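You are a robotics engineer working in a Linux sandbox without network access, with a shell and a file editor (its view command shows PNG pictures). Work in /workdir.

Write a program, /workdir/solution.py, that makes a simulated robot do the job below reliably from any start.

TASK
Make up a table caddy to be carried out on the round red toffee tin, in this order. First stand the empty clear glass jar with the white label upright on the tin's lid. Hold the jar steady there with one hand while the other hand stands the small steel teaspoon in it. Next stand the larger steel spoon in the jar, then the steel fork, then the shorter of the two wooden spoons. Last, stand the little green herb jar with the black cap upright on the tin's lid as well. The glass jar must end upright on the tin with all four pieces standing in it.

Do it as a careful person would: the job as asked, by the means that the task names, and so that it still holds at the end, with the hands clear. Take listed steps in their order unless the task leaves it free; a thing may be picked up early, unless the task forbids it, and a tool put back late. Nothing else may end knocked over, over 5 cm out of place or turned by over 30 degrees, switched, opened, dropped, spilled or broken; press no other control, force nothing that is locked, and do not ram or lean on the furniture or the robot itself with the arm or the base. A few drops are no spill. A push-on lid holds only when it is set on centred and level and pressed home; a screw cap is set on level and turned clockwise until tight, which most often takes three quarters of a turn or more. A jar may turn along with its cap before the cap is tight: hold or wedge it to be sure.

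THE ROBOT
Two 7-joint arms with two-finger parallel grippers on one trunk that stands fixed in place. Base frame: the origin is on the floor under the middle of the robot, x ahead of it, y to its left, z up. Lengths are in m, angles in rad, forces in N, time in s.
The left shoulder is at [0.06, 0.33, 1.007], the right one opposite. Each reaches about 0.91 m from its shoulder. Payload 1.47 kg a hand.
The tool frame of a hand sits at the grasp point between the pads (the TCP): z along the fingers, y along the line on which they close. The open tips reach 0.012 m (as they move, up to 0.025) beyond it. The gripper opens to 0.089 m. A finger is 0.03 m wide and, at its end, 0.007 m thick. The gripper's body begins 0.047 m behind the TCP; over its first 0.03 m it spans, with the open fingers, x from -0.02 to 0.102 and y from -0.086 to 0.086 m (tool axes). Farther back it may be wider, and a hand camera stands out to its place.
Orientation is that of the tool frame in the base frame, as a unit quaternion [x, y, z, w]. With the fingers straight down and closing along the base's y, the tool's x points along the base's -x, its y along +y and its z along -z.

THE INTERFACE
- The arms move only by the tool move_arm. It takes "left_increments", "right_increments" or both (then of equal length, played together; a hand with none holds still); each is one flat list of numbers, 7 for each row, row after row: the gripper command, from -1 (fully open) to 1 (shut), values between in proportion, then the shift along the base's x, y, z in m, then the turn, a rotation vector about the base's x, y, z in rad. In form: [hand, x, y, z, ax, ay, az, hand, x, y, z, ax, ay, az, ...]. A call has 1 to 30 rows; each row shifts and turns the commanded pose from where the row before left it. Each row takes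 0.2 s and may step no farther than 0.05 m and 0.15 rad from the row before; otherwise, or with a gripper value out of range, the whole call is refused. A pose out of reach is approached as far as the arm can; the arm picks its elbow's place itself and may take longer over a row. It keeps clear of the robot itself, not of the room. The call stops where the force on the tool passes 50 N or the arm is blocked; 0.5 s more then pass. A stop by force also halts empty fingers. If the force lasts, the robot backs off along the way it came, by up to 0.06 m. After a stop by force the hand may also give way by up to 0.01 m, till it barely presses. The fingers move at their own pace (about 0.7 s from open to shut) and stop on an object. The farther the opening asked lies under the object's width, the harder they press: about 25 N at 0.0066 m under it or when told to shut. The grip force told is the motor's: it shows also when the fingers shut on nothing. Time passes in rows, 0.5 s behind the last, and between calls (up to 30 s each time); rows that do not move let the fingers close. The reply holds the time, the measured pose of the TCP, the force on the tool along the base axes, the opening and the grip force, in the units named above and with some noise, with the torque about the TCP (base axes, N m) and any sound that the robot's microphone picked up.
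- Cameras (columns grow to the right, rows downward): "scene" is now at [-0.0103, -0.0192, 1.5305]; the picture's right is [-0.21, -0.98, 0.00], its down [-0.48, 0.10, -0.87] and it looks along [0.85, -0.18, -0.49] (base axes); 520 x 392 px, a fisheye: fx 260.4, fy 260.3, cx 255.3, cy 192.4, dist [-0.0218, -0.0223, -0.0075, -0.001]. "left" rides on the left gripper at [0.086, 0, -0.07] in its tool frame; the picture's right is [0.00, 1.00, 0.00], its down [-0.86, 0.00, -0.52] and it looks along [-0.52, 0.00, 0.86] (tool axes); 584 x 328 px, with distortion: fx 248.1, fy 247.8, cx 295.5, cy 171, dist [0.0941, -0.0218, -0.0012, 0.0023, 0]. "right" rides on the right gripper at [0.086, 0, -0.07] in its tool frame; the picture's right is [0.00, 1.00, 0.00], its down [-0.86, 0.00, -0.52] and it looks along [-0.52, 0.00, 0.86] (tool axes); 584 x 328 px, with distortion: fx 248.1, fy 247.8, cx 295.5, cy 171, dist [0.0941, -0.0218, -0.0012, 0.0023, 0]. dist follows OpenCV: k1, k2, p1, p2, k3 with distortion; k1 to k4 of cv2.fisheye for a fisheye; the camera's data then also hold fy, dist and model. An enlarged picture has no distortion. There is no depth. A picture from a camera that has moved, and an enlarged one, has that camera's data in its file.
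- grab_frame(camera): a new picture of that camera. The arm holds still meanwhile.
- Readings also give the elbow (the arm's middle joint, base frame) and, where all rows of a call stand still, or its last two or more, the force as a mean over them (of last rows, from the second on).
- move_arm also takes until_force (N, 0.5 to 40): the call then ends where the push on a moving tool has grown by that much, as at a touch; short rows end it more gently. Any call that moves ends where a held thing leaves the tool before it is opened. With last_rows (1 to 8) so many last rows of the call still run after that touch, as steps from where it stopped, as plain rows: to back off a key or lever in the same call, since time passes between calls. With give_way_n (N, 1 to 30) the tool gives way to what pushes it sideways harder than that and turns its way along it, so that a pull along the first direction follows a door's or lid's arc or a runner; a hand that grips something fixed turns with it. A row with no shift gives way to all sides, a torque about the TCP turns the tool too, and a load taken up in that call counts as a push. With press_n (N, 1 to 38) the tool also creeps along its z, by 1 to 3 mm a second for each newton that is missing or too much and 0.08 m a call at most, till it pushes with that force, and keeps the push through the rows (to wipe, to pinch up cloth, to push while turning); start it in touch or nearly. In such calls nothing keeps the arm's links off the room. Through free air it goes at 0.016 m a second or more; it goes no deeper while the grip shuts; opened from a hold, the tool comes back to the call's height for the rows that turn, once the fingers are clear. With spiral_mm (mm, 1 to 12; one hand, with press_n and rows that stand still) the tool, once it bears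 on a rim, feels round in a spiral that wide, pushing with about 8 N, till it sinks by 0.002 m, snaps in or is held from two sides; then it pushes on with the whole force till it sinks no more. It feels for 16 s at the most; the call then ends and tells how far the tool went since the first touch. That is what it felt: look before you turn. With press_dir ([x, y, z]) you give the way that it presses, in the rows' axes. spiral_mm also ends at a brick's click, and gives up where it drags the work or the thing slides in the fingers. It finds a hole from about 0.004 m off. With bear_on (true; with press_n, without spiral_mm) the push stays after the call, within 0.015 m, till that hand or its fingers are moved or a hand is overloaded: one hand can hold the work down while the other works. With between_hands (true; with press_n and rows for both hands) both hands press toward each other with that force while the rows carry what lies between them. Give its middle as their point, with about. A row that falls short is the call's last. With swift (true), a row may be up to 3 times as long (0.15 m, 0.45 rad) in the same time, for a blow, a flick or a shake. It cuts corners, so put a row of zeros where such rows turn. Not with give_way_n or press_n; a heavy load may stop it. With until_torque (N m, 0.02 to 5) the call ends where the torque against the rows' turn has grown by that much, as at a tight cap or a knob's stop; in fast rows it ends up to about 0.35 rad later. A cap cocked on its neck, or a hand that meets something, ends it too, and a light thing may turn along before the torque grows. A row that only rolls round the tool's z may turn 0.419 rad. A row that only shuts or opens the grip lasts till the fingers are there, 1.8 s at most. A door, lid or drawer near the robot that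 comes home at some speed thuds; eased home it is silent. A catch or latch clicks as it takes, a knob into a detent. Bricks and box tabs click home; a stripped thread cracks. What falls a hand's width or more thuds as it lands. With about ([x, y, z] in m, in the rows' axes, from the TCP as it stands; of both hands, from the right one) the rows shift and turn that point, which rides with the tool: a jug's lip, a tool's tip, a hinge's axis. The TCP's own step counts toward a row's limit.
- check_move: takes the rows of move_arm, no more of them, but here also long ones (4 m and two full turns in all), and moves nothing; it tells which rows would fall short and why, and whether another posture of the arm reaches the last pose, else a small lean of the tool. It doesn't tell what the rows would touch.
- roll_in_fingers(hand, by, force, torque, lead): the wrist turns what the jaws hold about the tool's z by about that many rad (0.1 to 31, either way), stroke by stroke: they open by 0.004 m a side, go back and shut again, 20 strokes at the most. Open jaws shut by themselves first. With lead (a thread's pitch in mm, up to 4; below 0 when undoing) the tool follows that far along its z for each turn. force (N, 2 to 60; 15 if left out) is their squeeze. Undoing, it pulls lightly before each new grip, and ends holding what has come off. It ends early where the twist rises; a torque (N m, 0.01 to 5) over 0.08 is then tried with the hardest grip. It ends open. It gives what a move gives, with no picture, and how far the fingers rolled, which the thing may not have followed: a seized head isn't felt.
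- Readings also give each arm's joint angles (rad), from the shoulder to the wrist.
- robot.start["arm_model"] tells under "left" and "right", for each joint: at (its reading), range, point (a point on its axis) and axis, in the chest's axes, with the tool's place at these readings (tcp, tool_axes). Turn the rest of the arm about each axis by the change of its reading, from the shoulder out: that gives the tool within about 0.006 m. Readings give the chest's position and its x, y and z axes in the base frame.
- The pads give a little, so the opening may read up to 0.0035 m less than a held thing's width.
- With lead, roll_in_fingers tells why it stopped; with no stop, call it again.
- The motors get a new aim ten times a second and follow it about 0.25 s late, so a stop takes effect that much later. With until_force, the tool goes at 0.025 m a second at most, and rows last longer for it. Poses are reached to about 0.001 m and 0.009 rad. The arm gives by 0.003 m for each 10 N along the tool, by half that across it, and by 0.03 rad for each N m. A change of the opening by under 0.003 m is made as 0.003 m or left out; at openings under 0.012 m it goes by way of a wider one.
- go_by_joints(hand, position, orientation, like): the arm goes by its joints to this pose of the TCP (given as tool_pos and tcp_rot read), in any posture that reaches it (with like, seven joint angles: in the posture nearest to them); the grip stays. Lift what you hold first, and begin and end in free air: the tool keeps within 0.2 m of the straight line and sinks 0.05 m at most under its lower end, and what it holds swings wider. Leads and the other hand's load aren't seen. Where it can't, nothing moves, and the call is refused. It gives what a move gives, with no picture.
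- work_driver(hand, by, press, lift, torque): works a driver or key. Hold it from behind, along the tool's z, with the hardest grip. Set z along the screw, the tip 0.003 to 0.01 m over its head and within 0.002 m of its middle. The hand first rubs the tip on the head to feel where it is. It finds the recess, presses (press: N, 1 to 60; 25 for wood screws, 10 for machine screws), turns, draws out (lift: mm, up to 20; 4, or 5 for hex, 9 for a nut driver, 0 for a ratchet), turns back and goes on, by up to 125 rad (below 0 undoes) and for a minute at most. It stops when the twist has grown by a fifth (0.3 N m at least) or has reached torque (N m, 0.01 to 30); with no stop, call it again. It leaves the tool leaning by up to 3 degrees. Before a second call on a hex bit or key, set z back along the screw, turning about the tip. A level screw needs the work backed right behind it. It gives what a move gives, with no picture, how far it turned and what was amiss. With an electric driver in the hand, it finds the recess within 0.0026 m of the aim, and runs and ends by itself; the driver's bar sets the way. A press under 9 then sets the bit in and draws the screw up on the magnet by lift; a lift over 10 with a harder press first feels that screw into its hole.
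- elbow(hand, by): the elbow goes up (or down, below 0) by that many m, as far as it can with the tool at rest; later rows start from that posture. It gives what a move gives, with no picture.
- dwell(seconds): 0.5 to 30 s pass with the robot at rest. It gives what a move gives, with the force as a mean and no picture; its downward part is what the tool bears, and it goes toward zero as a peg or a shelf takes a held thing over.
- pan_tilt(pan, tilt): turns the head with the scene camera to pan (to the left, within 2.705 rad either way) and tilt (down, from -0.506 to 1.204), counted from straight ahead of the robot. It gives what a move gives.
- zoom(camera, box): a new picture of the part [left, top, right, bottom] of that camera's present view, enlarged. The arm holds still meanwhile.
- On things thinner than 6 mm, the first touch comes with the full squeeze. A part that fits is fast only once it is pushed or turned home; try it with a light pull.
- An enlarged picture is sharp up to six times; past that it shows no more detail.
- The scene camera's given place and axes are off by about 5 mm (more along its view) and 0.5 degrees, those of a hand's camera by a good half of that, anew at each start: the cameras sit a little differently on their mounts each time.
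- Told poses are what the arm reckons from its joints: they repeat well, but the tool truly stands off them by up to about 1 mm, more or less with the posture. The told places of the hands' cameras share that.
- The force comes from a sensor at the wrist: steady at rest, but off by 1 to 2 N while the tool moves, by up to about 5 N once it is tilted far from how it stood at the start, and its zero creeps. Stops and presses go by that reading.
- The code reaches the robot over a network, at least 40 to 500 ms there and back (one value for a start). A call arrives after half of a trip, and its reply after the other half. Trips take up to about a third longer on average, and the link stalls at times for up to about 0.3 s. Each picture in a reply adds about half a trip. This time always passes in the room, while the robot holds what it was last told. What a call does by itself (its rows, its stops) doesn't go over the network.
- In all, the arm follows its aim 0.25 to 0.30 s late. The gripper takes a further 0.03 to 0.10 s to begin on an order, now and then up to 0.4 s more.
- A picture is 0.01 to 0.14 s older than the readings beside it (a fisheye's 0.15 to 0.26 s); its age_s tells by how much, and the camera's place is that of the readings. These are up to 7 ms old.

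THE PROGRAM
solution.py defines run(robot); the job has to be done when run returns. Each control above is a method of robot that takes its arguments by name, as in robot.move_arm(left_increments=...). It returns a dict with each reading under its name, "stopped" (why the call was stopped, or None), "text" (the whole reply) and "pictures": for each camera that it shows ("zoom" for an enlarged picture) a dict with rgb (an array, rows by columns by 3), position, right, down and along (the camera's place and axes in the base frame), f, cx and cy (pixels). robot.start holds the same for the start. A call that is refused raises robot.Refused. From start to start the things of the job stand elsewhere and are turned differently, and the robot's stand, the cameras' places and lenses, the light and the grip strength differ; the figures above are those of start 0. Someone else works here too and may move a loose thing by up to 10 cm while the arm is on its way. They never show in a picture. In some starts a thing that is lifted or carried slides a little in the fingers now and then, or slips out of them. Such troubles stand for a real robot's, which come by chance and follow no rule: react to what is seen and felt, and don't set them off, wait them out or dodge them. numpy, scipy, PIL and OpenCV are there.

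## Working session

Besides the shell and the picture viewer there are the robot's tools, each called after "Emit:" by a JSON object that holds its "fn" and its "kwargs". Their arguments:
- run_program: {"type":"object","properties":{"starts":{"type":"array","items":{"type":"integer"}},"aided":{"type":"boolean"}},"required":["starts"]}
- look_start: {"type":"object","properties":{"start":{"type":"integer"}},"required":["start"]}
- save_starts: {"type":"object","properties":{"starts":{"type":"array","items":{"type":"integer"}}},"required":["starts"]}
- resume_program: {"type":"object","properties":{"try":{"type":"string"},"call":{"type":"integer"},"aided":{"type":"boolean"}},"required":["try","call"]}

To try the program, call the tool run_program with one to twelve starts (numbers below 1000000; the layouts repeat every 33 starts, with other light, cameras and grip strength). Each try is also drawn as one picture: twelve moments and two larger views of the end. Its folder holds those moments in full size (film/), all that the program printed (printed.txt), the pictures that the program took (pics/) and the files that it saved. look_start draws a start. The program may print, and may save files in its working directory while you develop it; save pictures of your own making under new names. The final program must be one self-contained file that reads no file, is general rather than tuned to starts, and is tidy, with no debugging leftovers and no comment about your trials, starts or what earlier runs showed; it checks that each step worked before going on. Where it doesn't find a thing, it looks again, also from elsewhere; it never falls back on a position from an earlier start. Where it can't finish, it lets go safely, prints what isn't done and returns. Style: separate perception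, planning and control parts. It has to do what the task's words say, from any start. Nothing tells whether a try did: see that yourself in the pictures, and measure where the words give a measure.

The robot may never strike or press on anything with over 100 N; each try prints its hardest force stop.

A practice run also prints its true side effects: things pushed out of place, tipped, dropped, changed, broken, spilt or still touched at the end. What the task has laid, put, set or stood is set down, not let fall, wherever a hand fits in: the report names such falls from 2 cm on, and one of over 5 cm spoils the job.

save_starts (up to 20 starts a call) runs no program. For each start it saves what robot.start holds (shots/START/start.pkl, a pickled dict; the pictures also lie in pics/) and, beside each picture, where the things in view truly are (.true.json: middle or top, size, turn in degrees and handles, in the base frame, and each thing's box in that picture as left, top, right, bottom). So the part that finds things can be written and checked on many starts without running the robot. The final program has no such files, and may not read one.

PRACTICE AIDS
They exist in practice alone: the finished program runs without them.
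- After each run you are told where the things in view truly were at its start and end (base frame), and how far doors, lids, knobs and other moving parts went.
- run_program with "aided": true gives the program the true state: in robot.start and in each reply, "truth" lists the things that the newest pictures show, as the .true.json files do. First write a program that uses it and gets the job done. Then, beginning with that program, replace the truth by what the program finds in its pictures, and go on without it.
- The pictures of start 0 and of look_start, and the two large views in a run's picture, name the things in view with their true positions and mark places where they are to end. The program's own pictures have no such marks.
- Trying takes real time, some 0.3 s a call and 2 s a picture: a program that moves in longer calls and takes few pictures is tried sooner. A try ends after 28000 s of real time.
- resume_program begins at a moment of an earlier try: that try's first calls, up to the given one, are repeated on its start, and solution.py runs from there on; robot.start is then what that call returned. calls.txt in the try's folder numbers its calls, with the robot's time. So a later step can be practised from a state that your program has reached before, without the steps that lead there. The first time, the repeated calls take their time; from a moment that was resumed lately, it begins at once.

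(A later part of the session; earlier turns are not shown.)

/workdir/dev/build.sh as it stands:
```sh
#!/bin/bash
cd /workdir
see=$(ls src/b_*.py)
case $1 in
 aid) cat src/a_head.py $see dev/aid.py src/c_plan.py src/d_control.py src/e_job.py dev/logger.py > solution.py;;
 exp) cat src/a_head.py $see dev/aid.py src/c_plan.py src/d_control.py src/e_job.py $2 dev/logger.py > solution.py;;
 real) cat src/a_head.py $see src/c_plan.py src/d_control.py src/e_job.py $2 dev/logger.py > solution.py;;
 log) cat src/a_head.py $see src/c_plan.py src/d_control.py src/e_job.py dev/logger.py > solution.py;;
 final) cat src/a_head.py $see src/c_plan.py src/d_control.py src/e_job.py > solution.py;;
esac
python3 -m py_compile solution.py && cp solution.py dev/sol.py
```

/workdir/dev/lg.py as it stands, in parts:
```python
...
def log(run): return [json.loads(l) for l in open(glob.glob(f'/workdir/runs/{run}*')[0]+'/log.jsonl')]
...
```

```bash
cd /workdir; cat src/e_job.py
```

```text
# ======================================================================================
# The job
# ======================================================================================

STEPS = (GLASS, *KINDS, HERB)
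TRIES_A_STEP, MOST_ROUNDS = 10, 45
LOOK_HEIGHT = WORKTOP + 0.36
NEAR_LOOKOUTS = ((0.66, -0.15), (0.52, -0.16), (0.5, 0.22))
FAR_LOOKOUTS = ((0.68, -0.34), (0.48, -0.38), (0.42, -0.12), (0.5, 0.02), (0.48, 0.36))


class Caddy:
    """Each round looks at the worktop afresh and takes the first step that is not done."""

    def __init__(self, robot):
        self.link = Link(robot)
        self.left, self.right = Arm(self.link, "left"), Arm(self.link, "right")
        self.sight = Sight(self.link)
        self.things = {}          # where each thing was last seen, by its shape or kind
        self.seen = set()         # those that were seen in this round
        self.in_jar = []          # the pieces that stand in the jar
        self.lid_view = None      # the head's view of the lid at the beginning of the round
        self.carried = None       # the piece that was picked up in the last round
        self.signs = set()        # what speaks for its being in the jar
        self.tries = []           # the step of each round
        self.holds = {step: [] for step in STEPS}       # the grips that have been tried
        self.handled = set()      # the jars that the fingers have been at, and that may so have fallen
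        self.in_vain = []         # the sightings that have come to nothing since a thing was last in the fingers
        self.slid = set()         # the pieces that have been slid into the open

    # ---------------------------------------------------------------- what is known

    def others(self, what):
        return [thing for other, thing in self.things.items() if other is not what]

    def standing(self, but=None):
        """What has been seen in this round, other than cutlery."""
        return [thing for thing in self.others(but) if not isinstance(thing, Piece) and thing.what in self.seen]

    def posts(self, without=None):
        """All known things but one as obstacles; for a piece, those that stand out over where it lies."""
        level = self.things[without].spot[2] if isinstance(without, Kind) else WORKTOP
        posts = [entry for thing in self.others(without) for entry in thing.posts() if entry[4] > level]
        return posts + (contents_posts(self.things[GLASS], self.in_jar) if self.in_jar else [])

    def note(self, thing):
        if thing is not None:
            self.things[thing.what] = thing
            self.seen.add(thing.what)

    def note_moved(self, kind):
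        """The fingers have had the piece, so the sighting was true, and it may lie somewhere new."""
        self.things[kind] = replace(self.things[kind], is_new=True)
        self.in_vain.clear()

    def is_done(self, step):
        if isinstance(step, Kind):
            return step in self.in_jar
        if not {TIN, step} <= self.seen or not stands_on(self.things[step], self.things[TIN]):
            return False
        return step is HERB or bool(self.in_jar) or apart(self.things[GLASS].spot, glass_seat(self.things[TIN])) < 0.016

    def arms_for(self, spot):
        """The arm on that side of the tin, and the other one."""
        middle = self.things[TIN].spot[1] if TIN in self.things else 0.0
        return (self.left, self.right) if spot[1] > middle + 0.04 else (self.right, self.left)

    def planned(self, purpose, planner, arm, *arguments):
        """A plan from where the arm is, or else from its rest posture."""
        plan = planner(arm, *arguments)
        if plan is None and not arm.is_parked:
            arm.park()
            plan = planner(arm, *arguments)
        if plan is None:
            raise NoWay(f"there is no way to {purpose}")
        return plan

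    # ---------------------------------------------------------------- looking

    def survey(self):
        """Take stock with the head while both hands are out of the way."""
        self.sight.scan()
        self.seen, last_lid_view = set(), self.lid_view
        self.make_out(TIN)
        if not self.find(TIN):
            raise Setback("the toffee tin is not to be seen")
        self.clear_hands()
        self.note(find_rim(self.sight.head_views[0]))
        self.lid_view = self.sight.look_at_lid(self.things[TIN])
        for shape in (SALT, HERB, GLASS):
            self.make_out(shape, fallen=shape is HERB and shape in self.handled)
        carried, self.carried = self.carried, None
        if carried and newly_in_jar(self.lid_view.against(last_lid_view), carried, self.things[GLASS]) > 0.42:
            self.add_sign(carried, "shows in the jar")

    def make_out(self, shape, fallen=False):
        """Note a vessel if this round's pictures show it. If it has not moved, its place is known better already."""
        known, vessel = self.things.get(shape), self.sight.vessel(shape, self.standing(shape), fallen, self.in_vain)
        self.note(known if known and vessel and agree(known, vessel, 0.005) else vessel)

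    def add_sign(self, kind, sign):
        """A piece counts as standing in the jar once two things speak for it."""
        self.signs.add(sign)
        if len(self.signs) >= 2:
            self.in_jar.append(kind)
            self.things.pop(kind, None)
            self.signs = set()

    def go_over(self, arm, spot, height):
        """Bring the hand's camera to over a spot, with the other hand out of the way."""
        (self.left if arm is self.right else self.right).park()
        arm.set_opening(FULL_OPENING)
        arm.go(*self.planned("look from above", plan_look, arm, spot, height, self.posts()).reach)

    def look_from(self, lookouts):
        """Tells whether any of them was in reach."""
        count = len(self.sight.hand_views)
        for spot in lookouts:
            arm, _ = self.arms_for(spot)
            with suppress(NoWay):
                self.go_over(arm, spot, LOOK_HEIGHT)
                self.sight.look_with(arm)
        return len(self.sight.hand_views) > count

    def make_out_pieces(self, wanted, anywhere):
        """Note the pieces that this round's pictures show; the wanted one only after a look from above it."""
        lying, vessels = {kind: self.things.get(kind) for kind in KINDS if kind not in self.in_jar}, self.standing()
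        for _ in range(3):
            fits = self.sight.pieces(wanted, lying, vessels, anywhere, self.in_vain)
            rating, piece = fits.get(wanted, best_of([]))
            if rating < 0.0 or self.sight.has_been_over(piece.spot) or not self.look_from([piece.spot]):
                break
        for fit in fits.values():
            if self.sight.bears_out(fit, vessels):
                self.note(fit.thing)

    def find(self, what):
        """Look with the hands' cameras: where the thing was last seen, then from ever more lookouts.
        The more sightings have come to nothing, the more widely it looks before it believes another."""
        last = [self.things[what].spot] if what in self.things else []
        doubts = min(sum(thing.what is what for thing in self.in_vain), 2)
        for stage, lookouts in enumerate((last, NEAR_LOOKOUTS, FAR_LOOKOUTS)):
            if what in self.seen or not len(lookouts):
                continue
            self.look_from(lookouts)
            if stage < doubts:
                continue
            if isinstance(what, Shape):
                self.make_out(what, fallen=what in self.handled)
            if isinstance(what, Kind) or not any(kind in self.things for kind in KINDS):
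                self.make_out_pieces(what, anywhere=stage > 0)
        return what in self.seen

    def look_closely(self, arm, what, from_above=False):
        """The thing as the hand's camera sees it now, close to where it was."""
        thing = self.sight.close_look(arm, self.things[what], self.standing(what), from_above)
        if thing is None:
            raise Setback(f"the {what.name} is not where it was seen")
        return thing

    def look_down_on(self, arm, shape):
        jar = self.things[shape]
        self.go_over(arm, jar.spot, max(jar.hull()[:, 2].max() + 0.2, LOOK_HEIGHT))
        self.note(self.look_closely(arm, shape, from_above=True))

    def check_tin(self, *arms):
        """An arm may hide the tin from the head, so its own camera looks too."""
        tin = self.things[TIN]
        views = [self.sight.close_up(tin.on_axis(0.1), 0.17), *map(self.sight.hand_view, arms)]
        if any(has_moved(view, tin) for view in views):
            raise Setback("the tin has moved")

    def check_glass(self, within):
        """Follow the jar on the lid if it has shifted by no more than that."""
        known = self.things[GLASS]
        before, now = refined(self.lid_view, known).thing, self.sight.on_lid_now(known, (self.left, self.right))
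        shift = np.inf if now is None else min(apart(now.spot, known.spot), apart(now.spot, before.spot))
        if shift > within:
            raise Setback("the glass jar has moved")
        if shift > 0.007:
            self.note(now)

    def align_head(self):
        """Let a hand see the tin too, and take its word for where that is."""
        tin = self.things[TIN]
        self.go_over(self.right, tin.spot, LOOK_HEIGHT)
        truly = self.look_closely(self.right, TIN)
        self.right.park()
        self.check_tin()
        self.sight.align_head(tin.on_axis(TIN.height), truly.on_axis(TIN.height))
        self.note(truly)

    # ---------------------------------------------------------------- the jars

    def correction(self, arm, shape):
        """How far a last look on the way in moves the grip. The glass jar all but fills the jaws, and
        its place is known better from above, so for it that look only tells whether it is still there."""
        shift = self.look_closely(arm, shape).spot - self.things[shape].spot
        return shift * (shape is not GLASS)

    def grip_jar(self, arm, shape, seat, bearings):
        """Take hold of the jar. Gives the way on, to over its seat."""
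        self.in_vain.append(self.things[shape])
        if self.things[shape].period:
            self.look_down_on(arm, shape)
            self.in_vain.pop()
        plan = self.planned(f"the {shape.name}", plan_jar, arm, self.things[shape], seat, bearings,
                            self.posts(shape), self.holds[shape])
        high, hover, grip = plan.reach
        self.holds[shape].append(grip)
        self.handled.add(shape)
        arm.set_opening(jar_opening(shape))
        arm.go(high)
        arm.clear_height = high.point[2]
        arm.creep(hover)
        shift = self.correction(arm, shape)
        arm.way_out = hover.point - grip.point
        arm.creep(hover.moved(shift), grip.moved(shift))
        self.in_vain.append(self.things[shape])
        arm.take(2 * shape.radius - 0.005, 2 * shape.radius + 0.004, shape.name)
        arm.way_out = None
        self.in_vain.clear()
        self.holds[shape].pop()
        return [arm.pose.moved(0.015 * UP), plan.carry[0].moved(shift), *plan.carry[1:]]

    def stand_jar(self, arm, shape, seat, bearings):
        """Bring the jar to over its seat and lower it till it meets the lid."""
        way = self.grip_jar(arm, shape, seat, bearings)
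        arm.go(*way[:-2], step=0.022)
        arm.way_out = -0.07 * heading(way[-1].azimuth) if shape is HERB else None
        arm.go(*way[-2:], step=0.022)
        self.check_tin(arm)
        if not arm.feel(arm.pose.moved(-(CARRY_GAP + 0.012) * UP), force=4.0):
            raise Setback(f"the {shape.name} did not meet the lid")
        arm.let_go()
        arm.clear_height = LID + shape.height + 0.045
        self.things[shape] = Vessel(shape, seat, arm.pose.azimuth)

    def stand_glass(self):
        arm, _ = self.arms_for(self.things[GLASS].spot)
        self.stand_jar(arm, GLASS, glass_seat(self.things[TIN]), -arm.sign * deg([0, 12, 24, 85, 100]))

    def stand_herb(self):
        arm, _ = self.arms_for(self.things[HERB].spot)
        glass = self.things[GLASS]
        seat = herb_seat(self.things[TIN], glass, arm.sign)
        self.stand_jar(arm, HERB, seat, azimuth_of(glass.spot - seat) + deg([0, 15, -15]))

    # ---------------------------------------------------------------- the cutlery

    def steady_glass(self, arm):
        high, back, grip = self.planned("steady the glass jar", plan_steadying, arm, self.things[GLASS]).reach
        arm.go(high)
        arm.raise_elbow()
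        arm.go(back)
        self.sight.look_at_lid(self.things[TIN])
        self.check_glass(0.007)
        arm.way_out = -0.09 * heading(grip.azimuth)
        arm.creep(grip)
        arm.take(2 * GLASS.radius - 0.005, 2 * GLASS.radius + 0.004, GLASS.name)

    def hover_over(self, arm, kind, plan):
        """Go to over the piece, look at it once more, and give the hover and grip poses for it."""
        self.holds[kind].append(plan.pinch)
        arm.set_opening(PINCH_OPENING)
        arm.go(plan.reach[0])
        arm.creep(plan.reach[1])
        self.note(self.look_closely(arm, kind))
        return plan.pinch.reach(self.things[kind], arm.pose.azimuth)

    def pinch_piece(self, arm, kind, plan):
        hover, grip = self.hover_over(arm, kind, plan)
        arm.feel(hover, grip.moved(-0.006 * UP))
        if arm.pose.point[2] > grip.point[2] + 0.01:
            raise Setback(f"the fingers did not get down beside the {kind.name}")
        arm.take(2 * kind.profile(plan.pinch.along)[0] - 0.003, 0.016, f"{kind.name}'s handle")
        self.note_moved(kind)

    def press_on_piece(self, arm, kind, plan):
        hover, press = self.hover_over(arm, kind, plan)
        arm.set_opening(0.0)
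        if not arm.feel(hover, press.moved(-0.004 * UP)) or arm.pose.point[2] > press.point[2] + 0.022:
            raise Setback(f"the finger did not come down on the {kind.name}")
        self.note_moved(kind)

    def slide_into_the_open(self, arm, kind):
        is_free = self.sight.open_worktop(self.standing())
        plan = self.planned(f"the {kind.name}", plan_slide, arm, self.things[kind], self.posts(kind), is_free,
                            self.holds[kind])
        shift = plan.carry[0].point - plan.reach[-1].point
        if plan.pinch.is_press:
            self.press_on_piece(arm, kind, plan)
            arm.move(arm.pose.moved(shift), step=0.008, press_n=4.0)
        else:
            self.pinch_piece(arm, kind, plan)
            arm.feel(arm.pose.moved(0.002 * UP), arm.pose.moved(0.002 * UP + shift), force=6.0)

    def pick_up_piece(self, arm, kind, plan):
        """Pinch the piece and bring it to beside the tin. Gives its middle line in the tool frame."""
        self.pinch_piece(arm, kind, plan)
        self.carried, self.signs = kind, set()
        arm.go(arm.pose.moved(0.015 * UP), arm.pose.at(plan.carry[0].point[2]), step=0.02)
        arm.go(*plan.carry[1:3])
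        return plan.pinch.held_spine(self.things[kind])

    def fetch_teaspoon(self, arm, other, plan):
        """The other hand takes hold of the jar first, unless it would be in the way of the pinch."""
        self.look_down_on(other, GLASS)
        other.park()
        if apart(plan.reach[-1].point, self.things[GLASS].spot) > 0.13:
            self.steady_glass(other)
        spine = self.pick_up_piece(arm, TEASPOON, plan)
        if not other.trail:
            self.steady_glass(other)
        return spine

    def look_at_glass(self, other):
        """A new view of the lid. The jar should be about where it was, unless the other hand holds it."""
        view = self.sight.look_at_lid(self.things[TIN])
        if not other.trail:
            self.check_glass(0.025)
        return view

    def bring_to_mouth(self, arm, other, kind, azimuth, spine):
        """Raise the piece and put its foot into the jar's mouth, in one move. Gives its middle line
        as the head then sees it in the fingers."""
        before = self.look_at_glass(other)
        arm.go(*way_into_mouth(self.things[GLASS], azimuth, spine), step=0.044, turn=0.14)
        rating, spine = fit_held(self.look_at_glass(other).against(before), arm.pose, kind, spine)
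        if rating < 0.4:
            raise Setback(f"the {kind.name} is not to be seen in the fingers")
        if np.linalg.norm(spine[0, :2]) < GLASS.height - 0.025:
            raise Setback(f"the {kind.name} is held too short to reach the jar's floor")
        if apart(arm.pose.to_base(spine[0]), self.things[GLASS].spot) > 0.034:
            raise Setback(f"the {kind.name} has missed the jar's mouth")
        return spine

    def lower_into_jar(self, arm, kind, spine):
        """Feel down to the jar's floor, at another place if something is in the way. The hand does
        not fit into the jar, so it is enough if the foot is near the floor when the fingers meet the rim."""
        azimuth = arm.pose.azimuth
        arm.way_out = -0.05 * heading(azimuth) + 0.02 * UP
        for is_retry, (mouth, *way) in enumerate(ways_to_floor(self.things[GLASS], azimuth, spine)):
            if is_retry:
                arm.go(mouth, step=0.015)
            arm.feel(*way)
            is_at_rim = arm.pose.point[2] < LID + GLASS.height + 0.028
            if arm.pose.to_base(spine[0])[2] < LID + (0.042 if is_at_rim else 0.03):
                return
        raise Setback(f"the {kind.name} did not go down to the jar's floor")

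    def stand_piece(self, kind):
        self.in_vain.append(self.things[kind])
        arm, other = self.arms_for(self.things[kind].spot)
        other.park()
        if kind is TEASPOON:
            arm.park()
        try:
            plan = self.planned(f"the {kind.name}", plan_piece, arm, self.things[kind], self.things[GLASS],
                                self.posts(kind), 0.001 if kind in self.slid else 0.005, self.holds[kind])
        except NoWay:
            self.slid.add(kind)
            self.slide_into_the_open(arm, kind)
            return
        spine = self.fetch_teaspoon(arm, other, plan) if kind is TEASPOON else self.pick_up_piece(arm, kind, plan)
        spine = self.bring_to_mouth(arm, other, kind, plan.carry[-1].azimuth, spine)
        try:
            self.lower_into_jar(arm, kind, spine)
            arm.let_go()
        finally:
            if not arm.trail:
                self.add_sign(kind, "left the fingers at the jar")

    # ---------------------------------------------------------------- the whole

    def clear_hands(self):
        """The hand that steadies the jar lets go last."""
        for arm in sorted((self.left, self.right), key=lambda arm: len(arm.trail) == 1):
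            arm.park()

    def take_step(self, step):
        if isinstance(step, Kind) and not self.find(step):
            self.add_sign(step, "lies nowhere")
            if not self.is_done(step):
                raise Setback(f"the {step.name} is not to be seen")
        elif isinstance(step, Kind):
            self.stand_piece(step)
        elif step not in self.seen:
            raise Setback(f"the {step.name} is not to be seen")
        elif step is GLASS:
            self.stand_glass()
        else:
            self.stand_herb()

    def play_round(self):
        """Tells whether there is more to be done, and hope of doing it."""
        self.clear_hands()
        self.survey()
        if self.sight.head_error is None:
            self.align_head()
            return True
        self.find(GLASS)
        self.find(HERB)
        step = next((step for step in STEPS if not self.is_done(step)), None)
        upset = step is GLASS and GLASS in self.seen and self.in_jar
        if step is None or upset or self.tries.count(step) >= TRIES_A_STEP:
            return False
        self.tries.append(step)
        self.take_step(step)
        return True

    def make(self):
        self.sight.turn_head()
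        for _ in range(MOST_ROUNDS):
            try:
                if not self.play_round():
                    break
            except Setback as setback:
                print(f"Setback: {setback}.")
        with suppress(Setback):
            self.clear_hands()
        undone = [step.name for step in STEPS if not self.is_done(step)]
        print(f"Not in place: {', '.join(undone)}." if undone else "The caddy is made up.")


def run(robot):
    Caddy(robot).make()
```

Emit:
{"fn": "run_program", "kwargs": {"starts": [200,203,207,212], "aided": true}}

```text
start 200: the program ran to its end; ended at 596 s after 221 calls; force stops 0; side effects: none; picture: runs/024_start200/film.png
truly, at the start (base frame, m): glass jar middle [0.685, -0.179, 0.967], turned -109.0 degrees; tin of toffees middle [0.48, -0.03, 0.949], turned -90.0 degrees; teaspoon middle [0.53, -0.18, 0.917], turned 0.0 degrees; glass jar top [0.685, -0.179, 0.914], turned -109.0 degrees; spoon middle [0.455, 0.19, 0.919], turned -90.0 degrees; fork middle [0.507, 0.261, 0.921], turned -90.0 degrees; short wooden spoon middle [0.39, 0.2, 0.916], turned 0.0 degrees; spice jar middle [0.419, -0.187, 0.959], turned 180.0 degrees; blender plug middle [0.612, 0.107, 0.927], turned -58.0 degrees; salt lid middle [0.678, -0.062, 1.048], turned -142.0 degrees
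truly, at the end (base frame, m): glass jar middle [0.502, 0.012, 1.045], turned -95.0 degrees; tin of toffees middle [0.48, -0.03, 0.949], turned -90.0 degrees; teaspoon middle [0.513, 0.006, 1.053], turned -120.0 degrees; glass jar top [0.502, 0.012, 0.992], turned -95.0 degrees; spoon middle [0.517, -0.007, 1.078], turned 145.0 degrees; fork middle [0.496, -0.004, 1.079], turned 105.0 degrees; short wooden spoon middle [0.516, -0.008, 1.101], turned 24.0 degrees; spice jar middle [0.458, -0.081, 1.037], turned 146.0 degrees; front left ring knob middle [0.364, -0.402, 0.812], turned to 0.0 degrees (shut 0.0, open 180.0); scouring sponge middle [0.58, 0.36, 0.924]; front right ring knob middle [0.364, -0.474, 0.812], turned to 0.0 degrees (shut 0.0, open 180.0); rear left ring knob middle [0.364, -0.546, 0.812], turned to 0.0 degrees (shut 0.0, open 180.0); apricot middle [0.643, 0.366, 0.949], turned -90.0 degrees; tomato middle [0.654, 0.324, 0.954], turned 110.0 degrees; tomato middle [0.67, 0.407, 0.955], turned 160.0 degrees; rear right ring knob middle [0.364, -0.618, 0.812], turned to 0.0 degrees (shut 0.0, open 180.0)
truly, parts that move: cutlery drawer slides from 0 (shut) to 370 (open) mm: 0 at the start, 0 to 0 on the way, 0 at the end; front left ring knob turns from 0 (shut) to 180 (open) degrees: 0 at the start, 0 to 0 on the way, 0 at the end; front right ring knob turns from 0 (shut) to 180 (open) degrees: 0 at the start, 0 to 0 on the way, 0 at the end; rear left ring knob turns from 0 (shut) to 180 (open) degrees: 0 at the start, 0 to 0 on the way, 0 at the end; rear right ring knob turns from 0 (shut) to 180 (open) degrees: 0 at the start, 0 to 0 on the way, 0 at the end; blender button slides from 0 (shut) to 2 (open) mm: -0 at the start, -0 to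 -0 on the way, -0 at the end; utensil drawer slides from 0 (shut) to 370 (open) mm: 0 at the start, 0 to 0 on the way, 0 at the end
Setback: the fingers did not close on the short wooden spoon's handle.
topple 0.0
Setback: test topple.
The caddy is made up.

start 203: the program ran to its end; ended at 558 s after 226 calls; force stops 0; side effects: none; picture: runs/024_start203/film.png
truly, at the start (base frame, m): glass jar middle [0.685, -0.196, 0.968], turned 67.0 degrees; tin of toffees middle [0.469, -0.05, 0.949], turned -88.0 degrees; teaspoon middle [0.53, -0.18, 0.917], turned 0.0 degrees; glass jar top [0.685, -0.197, 0.915], turned 67.0 degrees; spoon middle [0.455, 0.19, 0.919], turned -90.0 degrees; fork middle [0.52, 0.2, 0.921], turned -90.0 degrees; short wooden spoon middle [0.39, 0.2, 0.916], turned 0.0 degrees; spice jar middle [0.4, -0.19, 0.959], turned -90.0 degrees; blender plug middle [0.612, 0.107, 0.927], turned -58.0 degrees; salt lid middle [0.678, -0.062, 1.048], turned -142.0 degrees; hood fan button middle [0.48, -0.3, 1.655], slid to -0.0 (shut 0.0, open 0.002); salt canister middle [0.678, -0.062, 0.981], turned -142.0 degrees; scouring sponge middle [0.58, 0.36, 0.924]; lime middle [0.696, 0.262, 0.96], turned -89.0 degrees; tomato middle [0.654, 0.324, 0.954], turned 110.0 degrees
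truly, at the end (base frame, m): glass jar middle [0.496, -0.032, 1.045], turned 86.0 degrees; tin of toffees middle [0.469, -0.05, 0.949], turned -88.0 degrees; teaspoon middle [0.511, -0.037, 1.054], turned -110.0 degrees; glass jar top [0.496, -0.032, 0.992], turned 86.0 degrees; spoon middle [0.475, -0.051, 1.082], turned 55.0 degrees; fork middle [0.478, -0.04, 1.082], turned 76.0 degrees; short wooden spoon middle [0.516, -0.053, 1.102], turned 22.0 degrees; spice jar middle [0.446, -0.101, 1.037], turned -83.0 degrees; front left ring knob middle [0.364, -0.402, 0.812], turned to 0.0 degrees (shut 0.0, open 180.0); scouring sponge middle [0.58, 0.36, 0.924]; front right ring knob middle [0.364, -0.474, 0.812], turned to 0.0 degrees (shut 0.0, open 180.0); rear left ring knob middle [0.364, -0.546, 0.812], turned to 0.0 degrees (shut 0.0, open 180.0); apricot middle [0.643, 0.366, 0.949], turned -90.0 degrees; tomato middle [0.654, 0.324, 0.954], turned 110.0 degrees; tomato middle [0.67, 0.407, 0.955], turned 160.0 degrees; rear right ring knob middle [0.364, -0.618, 0.812], turned to 0.0 degrees (shut 0.0, open 180.0)
truly, parts that move: hood fan button slides from 0 (shut) to 2 (open) mm: -0 at the start, -0 to -0 on the way, -0 at the end; cutlery drawer slides from 0 (shut) to 370 (open) mm: 0 at the start, 0 to 0 on the way, 0 at the end; front left ring knob turns from 0 (shut) to 180 (open) degrees: 0 at the start, 0 to 0 on the way, 0 at the end; front right ring knob turns from 0 (shut) to 180 (open) degrees: 0 at the start, 0 to 0 on the way, 0 at the end; rear left ring knob turns from 0 (shut) to 180 (open) degrees: 0 at the start, 0 to 0 on the way, 0 at the end; rear right ring knob turns from 0 (shut) to 180 (open) degrees: 0 at the start, 0 to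 0 on the way, 0 at the end; blender button slides from 0 (shut) to 2 (open) mm: -0 at the start, -0 to -0 on the way, -0 at the end; utensil drawer slides from 0 (shut) to 370 (open) mm: 0 at the start, 0 to 0 on the way, 0 at the end
Setback: the left hand lost its load.
Setback: the left hand lost its load.
topple 170.0
Setback: test topple.
The caddy is made up.

start 207: the program ran to its end; ended at 606 s after 260 calls; force stops 0; side effects: none; picture: runs/024_start207/film.png
truly, at the start (base frame, m): glass jar middle [0.643, -0.187, 0.967], turned 103.0 degrees; tin of toffees middle [0.471, -0.049, 0.949], turned -91.0 degrees; teaspoon middle [0.48, -0.18, 0.917], turned 0.0 degrees; glass jar top [0.643, -0.187, 0.914], turned 103.0 degrees; spoon middle [0.405, 0.19, 0.919], turned -90.0 degrees; fork middle [0.47, 0.2, 0.921], turned -90.0 degrees; short wooden spoon middle [0.34, 0.2, 0.916], turned 0.0 degrees; spice jar middle [0.349, -0.203, 0.959], turned 148.0 degrees; salt lid middle [0.628, -0.062, 1.048], turned -142.0 degrees; blender plug middle [0.562, 0.107, 0.927], turned -58.0 degrees; salt canister middle [0.628, -0.062, 0.981], turned -142.0 degrees; tomato middle [0.707, 0.19, 1.12], turned 61.0 degrees; flat grater middle [0.76, -0.146, 1.061], turned -114.0 degrees
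truly, at the end (base frame, m): glass jar middle [0.491, -0.019, 1.045], turned 108.0 degrees; tin of toffees middle [0.471, -0.048, 0.949], turned -91.0 degrees; teaspoon middle [0.504, -0.023, 1.054], turned -106.0 degrees; glass jar top [0.491, -0.019, 0.992], turned 108.0 degrees; spoon middle [0.507, -0.038, 1.079], turned 148.0 degrees; fork middle [0.495, -0.033, 1.077], turned 122.0 degrees; short wooden spoon middle [0.508, -0.039, 1.106], turned 66.0 degrees; spice jar middle [0.448, -0.1, 1.037], turned 110.0 degrees; scouring sponge middle [0.53, 0.36, 0.924]; apricot middle [0.593, 0.366, 0.949], turned -90.0 degrees; front left ring knob middle [0.314, -0.402, 0.812], turned to 0.0 degrees (shut 0.0, open 180.0); front right ring knob middle [0.314, -0.474, 0.812], turned to 0.0 degrees (shut 0.0, open 180.0); tomato middle [0.62, 0.407, 0.955], turned 160.0 degrees; tomato middle [0.604, 0.324, 0.954], turned 110.0 degrees; rear left ring knob middle [0.314, -0.546, 0.812], turned to 0.0 degrees (shut 0.0, open 180.0); rear right ring knob middle [0.314, -0.618, 0.812], turned to 0.0 degrees (shut 0.0, open 180.0)
truly, parts that move: hood fan button slides from 0 (shut) to 2 (open) mm: -0 at the start, -0 to -0 on the way, -0 at the end; hood light button slides from 0 (shut) to 2 (open) mm: -0 at the start, -0 to -0 on the way, -0 at the end; front left ring knob turns from 0 (shut) to 180 (open) degrees: 0 at the start, 0 to 0 on the way, 0 at the end; front right ring knob turns from 0 (shut) to 180 (open) degrees: 0 at the start, 0 to 0 on the way, 0 at the end; rear left ring knob turns from 0 (shut) to 180 (open) degrees: 0 at the start, 0 to 0 on the way, 0 at the end; rear right ring knob turns from 0 (shut) to 180 (open) degrees: 0 at the start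, 0 to 0 on the way, 0 at the end; blender button slides from 0 (shut) to 2 (open) mm: -0 at the start, -0 to -0 on the way, -0 at the end; utensil drawer slides from 0 (shut) to 370 (open) mm: 0 at the start, 0 to 0 on the way, 0 at the end
Setback: the right hand was stopped or fell short.
Setback: the right hand lost its load.
topple 20.0
Setback: test topple.
The caddy is made up.

start 212: the program ran to its end; ended at 513 s after 192 calls; force stops 0; side effects: none; picture: runs/024_start212/film.png
truly, at the start (base frame, m): glass jar middle [0.637, -0.172, 0.967], turned 159.0 degrees; tin of toffees middle [0.43, -0.03, 0.949], turned -90.0 degrees; teaspoon middle [0.48, -0.18, 0.917], turned 0.0 degrees; glass jar top [0.637, -0.172, 0.914], turned 159.0 degrees; spoon middle [0.401, 0.249, 0.919], turned 94.0 degrees; fork middle [0.47, 0.2, 0.921], turned -90.0 degrees; short wooden spoon middle [0.34, 0.2, 0.916], turned 0.0 degrees; spice jar middle [0.371, -0.169, 0.959], turned 31.0 degrees; salt lid middle [0.628, -0.062, 1.048], turned -142.0 degrees; blender plug middle [0.562, 0.107, 0.927], turned -58.0 degrees; salt canister middle [0.628, -0.062, 0.981], turned -142.0 degrees; tomato middle [0.707, 0.19, 1.12], turned 61.0 degrees
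truly, at the end (base frame, m): glass jar middle [0.448, 0.008, 1.045], turned -179.0 degrees; tin of toffees middle [0.43, -0.027, 0.949], turned -89.0 degrees; teaspoon middle [0.462, 0.003, 1.055], turned -112.0 degrees; glass jar top [0.448, 0.008, 0.992], turned -179.0 degrees; spoon middle [0.457, -0.013, 1.077], turned 154.0 degrees; fork middle [0.448, -0.006, 1.077], turned 108.0 degrees; short wooden spoon middle [0.462, -0.014, 1.104], turned 92.0 degrees; spice jar middle [0.407, -0.082, 1.037], turned 19.0 degrees; scouring sponge middle [0.53, 0.36, 0.924]; apricot middle [0.593, 0.366, 0.949], turned -90.0 degrees; front left ring knob middle [0.314, -0.402, 0.812], turned to 0.0 degrees (shut 0.0, open 180.0); front right ring knob middle [0.314, -0.474, 0.812], turned to 0.0 degrees (shut 0.0, open 180.0); tomato middle [0.62, 0.407, 0.955], turned 160.0 degrees; tomato middle [0.604, 0.324, 0.954], turned 110.0 degrees; rear left ring knob middle [0.314, -0.546, 0.812], turned to 0.0 degrees (shut 0.0, open 180.0); rear right ring knob middle [0.314, -0.618, 0.812], turned to 0.0 degrees (shut 0.0, open 180.0)
truly, parts that move: hood fan button slides from 0 (shut) to 2 (open) mm: -0 at the start, -0 to -0 on the way, -0 at the end; hood light button slides from 0 (shut) to 2 (open) mm: -0 at the start, -0 to -0 on the way, -0 at the end; front left ring knob turns from 0 (shut) to 180 (open) degrees: 0 at the start, 0 to 0 on the way, 0 at the end; front right ring knob turns from 0 (shut) to 180 (open) degrees: 0 at the start, 0 to 0 on the way, 0 at the end; rear left ring knob turns from 0 (shut) to 180 (open) degrees: 0 at the start, 0 to 0 on the way, 0 at the end; rear right ring knob turns from 0 (shut) to 180 (open) degrees: 0 at the start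, 0 to 0 on the way, 0 at the end; blender button slides from 0 (shut) to 2 (open) mm: -0 at the start, -0 to -0 on the way, -0 at the end; utensil drawer slides from 0 (shut) to 370 (open) mm: 0 at the start, 0 to 0 on the way, 0 at the end
topple 0.0
Setback: test topple.
The caddy is made up.
```

View /workdir/runs/024_start203/film.png

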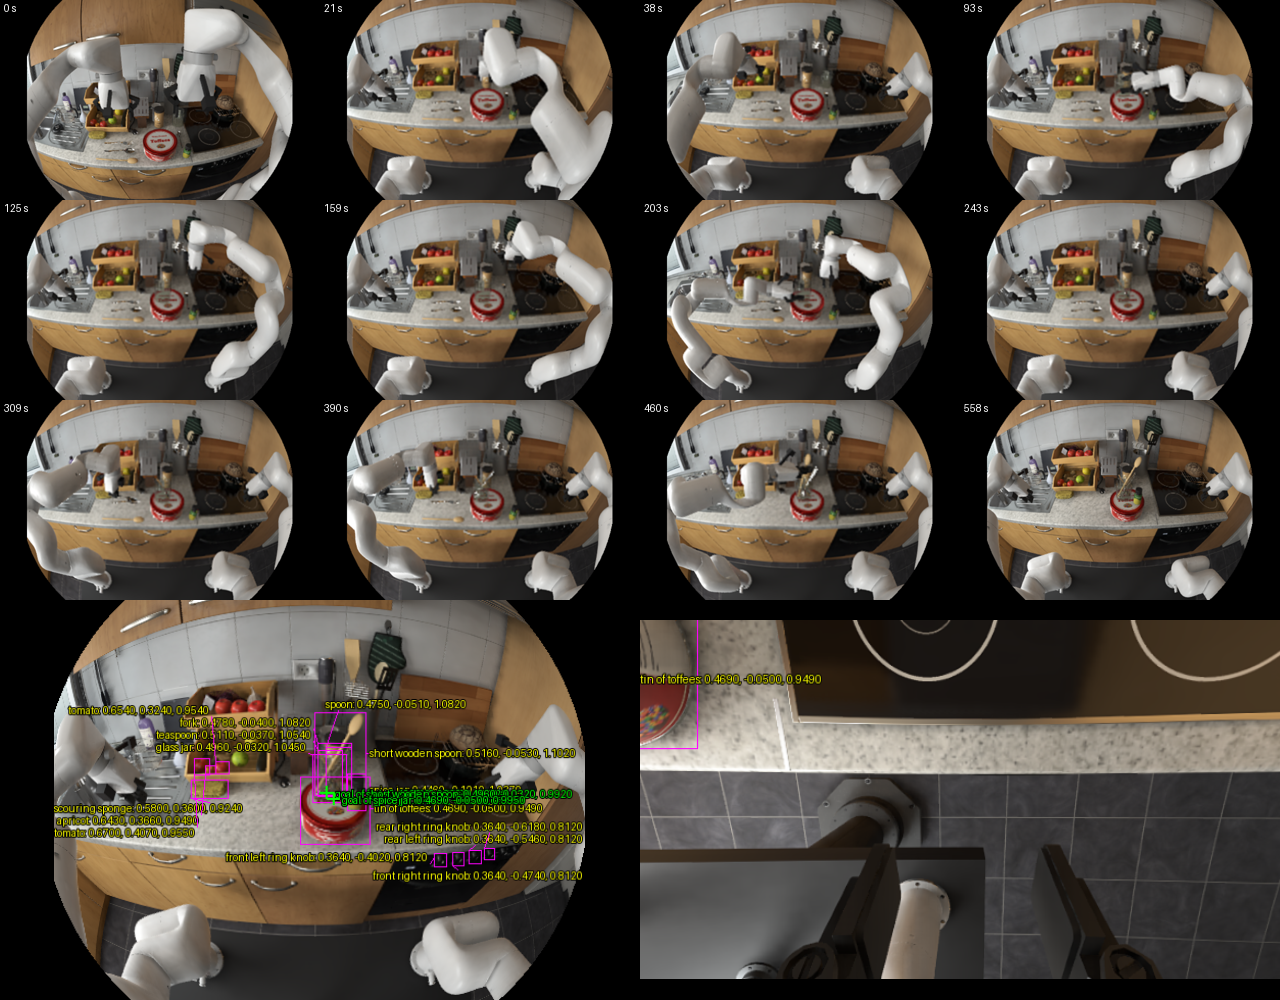

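```bash
cd /workdir/dev; ./build.sh final; cat lg.py; cat ../runs/024_start207/printed.txt; ls ../runs/024_start207
```

```text
import sys,json,glob,numpy as np
from scipy.spatial.transform import Rotation as R
def log(run): return [json.loads(l) for l in open(glob.glob(f'/workdir/runs/{run}*')[0]+'/log.jsonl')]
def pose(d,h):
    M=R.from_quat(d[h+'_tcp_rot']).as_matrix(); az=np.arctan2(M[0,1],-M[1,1]); l=np.arctan2(M[:2,2]@[np.cos(az),np.sin(az)],-M[2,2])
    return '%s(%.3f %.3f %.3f|%4.0f %2.0f) g%.1f F%s'%(h[0].upper(),*d[h+'_tool_pos'],np.degrees(az),np.degrees(l),d[h+'_finger_gap']*1e3,np.round(d[h+'_force']).astype(int).tolist())
def shots(run):
    """calls with pictures: (log entry, picture path, last readings)"""
    d=glob.glob(f'/workdir/runs/{run}*')[0]; P=[f[:-4] for f in sorted(glob.glob(d+'/pics/*.png'),key=lambda f:int(f.split('/')[-1].split('_')[0])) if not f.split('/')[-1].startswith('000_')]
    out=[]; last={}; L=log(run)
    for e in L:
        if 'left_tool_pos' in e: last=e
        if e['n'] and e['pics']: out.append((e,last))
    P=P[len(P)-len(out):]
    return [(e,p,l) for (e,l),p in zip(out,P)]
def fn(e): return [s.split(':')[0] for s in e['stack']]
if __name__=='__main__':
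    L=log(sys.argv[1]); a,b=int(sys.argv[2]),int(sys.argv[3]); names=sys.argv[4:]
    for d in L[a:b]:
        st=[s for s in d['stack'] if s.split(':')[0] not in('f','call','send','run_rows','move','attempt','make','run','<module>','_run')][:3]
        s='%d %s %s'%(d['n'],d['call'][:6],'<'.join(x.split(':')[0][:9] if i<len(st)-1 else x for i,x in enumerate(st[:2])))
        if 'left_tool_pos' in d and d['call']!='pan_tilt':
            hs=[h for h in('left','right') if h+'_increments' in d['args'] or d['args'].get('hand')==h]
            s+=' t%.0f '%d['clock']+' '.join(pose(d,h) for h in hs)+(' STOP '+d['stopped'][:28] if d.get('stopped') else '')+(' '+str(d['heard'])[:30] if d['heard'] else '')
        for t in d.get('truth',[]):
            if t['name'] in names and 'centre' in t and d['pics']: s+=' [%s %s %.0f]'%(t['name'][:5],np.round(t['centre'],3).tolist(),t['yaw'])
        print(s)
Setback: the right hand was stopped or fell short.
Setback: the right hand lost its load.
topple 20.0
Setback: test topple.
The caddy is made up.
calls.txt
film
film.png
log.jsonl
pics
printed.txt
solution.py
```

```bash
cd /workdir/dev; python3 - <<'E'
import lg,numpy as np
for r in ['024_start200','024_start203','024_start207','024_start212']:
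    L=lg.log(r); print(r); prev=None
    for d in L:
        for t in d.get('truth',[]):
            if t['name']=='spice jar' and 'centre' in t:
                c=np.round(t['centre'],3).tolist()
                if prev is None or np.linalg.norm(np.subtract(c,prev))>0.01: print('  ',d['n'],c,t.get('size')); prev=c
        if d.get('stopped') and 'as much as' not in d['stopped']: print('  stop',d['n'],d['stopped'][:100],d['stack'][:5])
E
```

```text
024_start200
   0 [0.419, -0.187, 0.959] [0.039, 0.039, 0.098]
   191 [0.519, -0.185, 1.09] [0.039, 0.039, 0.098]
   192 [0.519, -0.185, 0.971] [0.039, 0.039, 0.098]
   193 [0.519, -0.186, 0.929] [0.039, 0.039, 0.098]
   210 [0.518, -0.185, 1.065] [0.039, 0.039, 0.098]
   211 [0.457, -0.081, 1.076] [0.039, 0.039, 0.098]
   214 [0.457, -0.081, 1.037] [0.039, 0.039, 0.098]
024_start203
   0 [0.4, -0.19, 0.959] [0.039, 0.039, 0.098]
  stop 103 stopped in row 5 (left hand): the held thing left the tool; the commanded pose is now the measured o ['call:1480', 'send:1540', 'run_rows:1568', 'move:1553', 'go:1592']
  stop 141 stopped in row 4 (left hand): the held thing left the tool; the commanded pose is now the measured o ['call:1480', 'send:1540', 'run_rows:1568', 'move:1553', 'go:1592']
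   196 [0.492, -0.203, 1.086] [0.039, 0.039, 0.098]
   197 [0.492, -0.204, 0.966] [0.039, 0.039, 0.098]
   198 [0.493, -0.203, 0.939] [0.039, 0.039, 0.098]
   199 [0.495, -0.203, 0.929] [0.039, 0.039, 0.098]
   214 [0.496, -0.204, 1.069] [0.039, 0.039, 0.098]
   215 [0.446, -0.102, 1.081] [0.039, 0.039, 0.098]
   218 [0.446, -0.101, 1.037] [0.039, 0.039, 0.098]
024_start207
   0 [0.349, -0.203, 0.959] [0.039, 0.039, 0.098]
  stop 95 stopped in row 7 (right hand): the held thing left the tool; the commanded pose is now the measured  ['call:1480', 'send:1540', 'run_rows:1568', 'move:1553', 'go:1592']
   229 [0.497, -0.203, 1.0] [0.039, 0.039, 0.098]
   230 [0.497, -0.202, 0.972] [0.039, 0.039, 0.098]
   231 [0.497, -0.203, 0.942] [0.039, 0.039, 0.098]
   232 [0.497, -0.206, 0.93] [0.039, 0.039, 0.098]
   248 [0.496, -0.204, 1.066] [0.039, 0.039, 0.098]
   249 [0.449, -0.099, 1.075] [0.039, 0.039, 0.098]
   252 [0.447, -0.1, 1.037] [0.039, 0.039, 0.098]
024_start212
   0 [0.371, -0.169, 0.959] [0.039, 0.039, 0.098]
   163 [0.459, -0.185, 1.09] [0.039, 0.039, 0.098]
   164 [0.458, -0.186, 0.971] [0.039, 0.039, 0.098]
   165 [0.458, -0.186, 0.93] [0.039, 0.039, 0.098]
   181 [0.458, -0.188, 1.066] [0.039, 0.039, 0.098]
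   182 [0.408, -0.081, 1.077] [0.039, 0.039, 0.098]
   185 [0.407, -0.082, 1.037] [0.039, 0.039, 0.098]
```

```bash
cd /workdir; cat src/d_control.py
```

```text
# ======================================================================================
# Control
# ======================================================================================

EMPTY_GAP = 0.0015        # fingers that read less than this hold nothing


class Outcome(Enum):
    DONE = "arrived"
    TOUCHED = "met something"
    LOST = "lost its load"
    FAILED = "was stopped or fell short"


class Setback(Exception):
    """A step went wrong in a way that a fresh look and another go may mend."""


class NoWay(Setback):
    """No route was found."""


class Link:
    """The robot's controls, and its newest readings."""

    def __init__(self, robot):
        self.robot, self.readings = robot, dict(robot.start)

    def call(self, control, **arguments):
        try:
            reply = getattr(self.robot, control)(**arguments)
        except self.robot.Refused as refusal:
            raise Setback(f"{control} was refused: {refusal}") from refusal
        self.readings.update(reply)
        return reply


class Arm:
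    REST_JOINTS = np.array([0.0, -0.8, 0.0, 2.2, 0.0, 1.4, 0.0])

    def __init__(self, link, side):
        self.link, self.side = link, side
        self.sign = 1 if side == "left" else -1
        self.chain = Chain(link.readings, side)
        self.rest = Pose(np.array([0.33, self.sign * 0.42, WORKTOP + 0.24]), 0.0, 0.3)
        self.rest_joints = self.chain.solve(self.REST_JOINTS, self.rest, rounds=40)
        self.opening = FULL_OPENING
        self.trail = []           # the poses passed since it took its load; empty without a load
        self.way_out = None       # the shift that gets it out of a tight place
        self.clear_height = 0.0   # how high it then has to rise to be clear of a jar
        self.pose = self.rest
        self.take_measured_pose()
        self.find_winding()

    def reading(self, name):
        return np.array(self.link.readings[f"{self.side}_{name}"], float)

    @property
    def joints(self):
        return self.reading("joint angles")

    @property
    def gap(self):
        return float(self.reading("finger_gap"))

    @property
    def measured_axes(self):
        return Rotation.from_quat(self.reading("tcp_rot")).as_matrix()

    @property
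    def is_parked(self):
        return self.miss(self.rest) < 0.012 and np.abs(self.joints - self.rest_joints).max() < 0.45

    def take_measured_pose(self):
        _, across, fingers = self.measured_axes.T
        azimuth = nearest_angle(np.arctan2(across[0], -across[1]), self.pose.azimuth)
        self.pose = Pose(self.reading("tool_pos"), azimuth, np.arctan2(fingers @ heading(azimuth), -fingers[2]))

    def find_winding(self):
        """Count the azimuth so that turning back to zero unwinds the wrist."""
        def strain(pose):
            joints = self.chain.follow(self.joints, [pose, self.rest])
            return np.inf if joints is None else np.abs(joints - self.rest_joints).max()

        turned = [replace(self.pose, azimuth=self.pose.azimuth + turns * 2 * np.pi) for turns in (0, -1, 1)]
        self.pose = min(turned, key=strain)

    def send(self, rows, **options):
        grip = float(np.clip(1 - 2 * self.opening / FULL_OPENING, -1, 1))
        numbers = [float(number) for row in rows for number in (grip, *row)]
        return self.link.call("move_arm", **{f"{self.side}_increments": numbers}, **options)["stopped"]

    def set_opening(self, opening):
        if opening != self.opening:
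            self.opening, self.trail = opening, []
            self.send([np.zeros(6)])

    def move(self, *route, step=ROW_STEP, turn=ROW_TURN, **options):
        """Go through the poses; the options are those of move_arm."""
        poses = steps_along([self.pose, *route], step, turn)
        if np.linalg.norm(turn_between(self.measured_axes, self.pose.axes)) > 0.02:
            poses.insert(0, self.pose)
        for first in range(0, len(poses), 30):
            outcome = self.run_rows(poses[first:first + 30], options)
            if outcome is not Outcome.DONE:
                return outcome
        return Outcome.DONE

    def rows_through(self, poses):
        point, axes, rows = self.reading("tool_pos"), self.measured_axes, []
        for pose in poses:
            turn = turn_between(axes, pose.axes)
            turn *= min(1.0, 0.148 / max(np.linalg.norm(turn), 1e-9))
            rows.append(np.r_[pose.point - point, turn])
            point, axes = pose.point, Rotation.from_rotvec(turn).as_matrix() @ axes
        return rows

    def run_rows(self, poses, options):
        stopped = self.send(self.rows_through(poses), **options) or ""
        nearest = int(np.argmin([self.miss(pose) for pose in poses]))
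        self.pose, outcome = poses[nearest], Outcome.DONE
        if stopped:
            outcome = Outcome.TOUCHED if "as much as was asked" in stopped else Outcome.FAILED
        elif np.linalg.norm(self.reading("tool_pos") - poses[-1].point) > 0.006 or self.miss(poses[-1]) > 0.012:
            outcome = Outcome.FAILED
        else:
            self.pose = poses[-1]
        if outcome is not Outcome.DONE:
            self.take_measured_pose()
        if self.trail and ("left the tool" in stopped or self.gap < EMPTY_GAP):
            self.trail, outcome = [], Outcome.LOST
        elif self.trail:
            self.trail += [*poses[:nearest], self.pose]
        return outcome

    def miss(self, pose):
        """How far the hand is from a pose; a turn counts as at a hand's breadth from the TCP."""
        return float(np.linalg.norm(pose.point - self.reading("tool_pos"))
                     + 0.1 * np.linalg.norm(self.measured_axes - pose.axes))

    def go(self, *route, **options):
        """A move that has to arrive."""
        outcome = self.move(*route, **options)
        if outcome is not Outcome.DONE:
            raise Setback(f"the {self.side} hand {outcome.value}")

    def creep(self, *route):
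        """A slow move among things that has to arrive without a touch."""
        self.go(*route, step=0.02, until_force=5.0)

    def feel(self, *route, force=3.0):
        """A slow move that ends at the first touch; tells whether there was one."""
        outcome = self.move(*route, step=0.02, until_force=force)
        if outcome in (Outcome.LOST, Outcome.FAILED):
            raise Setback(f"the {self.side} hand {outcome.value}")
        return outcome is Outcome.TOUCHED

    def raise_elbow(self):
        """With the hand level and low, the elbow tends to sink toward the worktop."""
        rise = WORKTOP + 0.34 - self.reading("elbow")[2]
        if rise > 0.03:
            self.link.call("elbow", hand=self.side, by=float(rise))

    def take(self, least, most, what):
        """Shut the fingers on a thing of a known width."""
        opening = self.opening
        self.set_opening(0.0)
        if not least <= self.gap <= most:
            self.set_opening(opening)
            raise Setback(f"the fingers did not close on the {what}")
        self.trail = [self.pose]

    def let_go(self):
        self.set_opening(min(self.gap + 0.018, FULL_OPENING))

    def put_back(self):
        """Take the load back the way it came and set it down by touch."""
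        start, way = self.trail[0], self.trail[:0:-1]
        if any(pose.point[2] > start.point[2] + 0.003 for pose in way):
            self.way_out = None
            self.move(*(pose.at(max(pose.point[2], start.point[2] + CARRY_GAP)) for pose in way), step=0.02)
        if self.trail and len(way):
            self.move(self.pose.at(min(self.pose.point[2], start.point[2]) - 0.01), step=0.02, until_force=5.0)
        self.let_go()

    def park(self):
        """Put down any load, rise clear of the things and take up the rest posture."""
        if self.trail:
            self.put_back()
        if self.way_out is not None:
            self.move(self.pose.moved(self.way_out), step=0.012)
            self.way_out = None
        if self.miss(self.rest) > 0.012:
            height, self.clear_height = max(TRAVEL, self.clear_height), 0.0
            if self.pose.point[2] < height - 0.005:
                self.move(self.pose.at(height), step=0.02)
            self.move(*plan_return(self))
        if not self.is_parked:
            self.link.call("go_by_joints", hand=self.side, position=self.rest.point.tolist(),
                           orientation=Rotation.from_matrix(self.rest.axes).as_quat().tolist(),
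                           like=self.rest_joints.tolist())
            self.pose = self.rest
            self.take_measured_pose()
```

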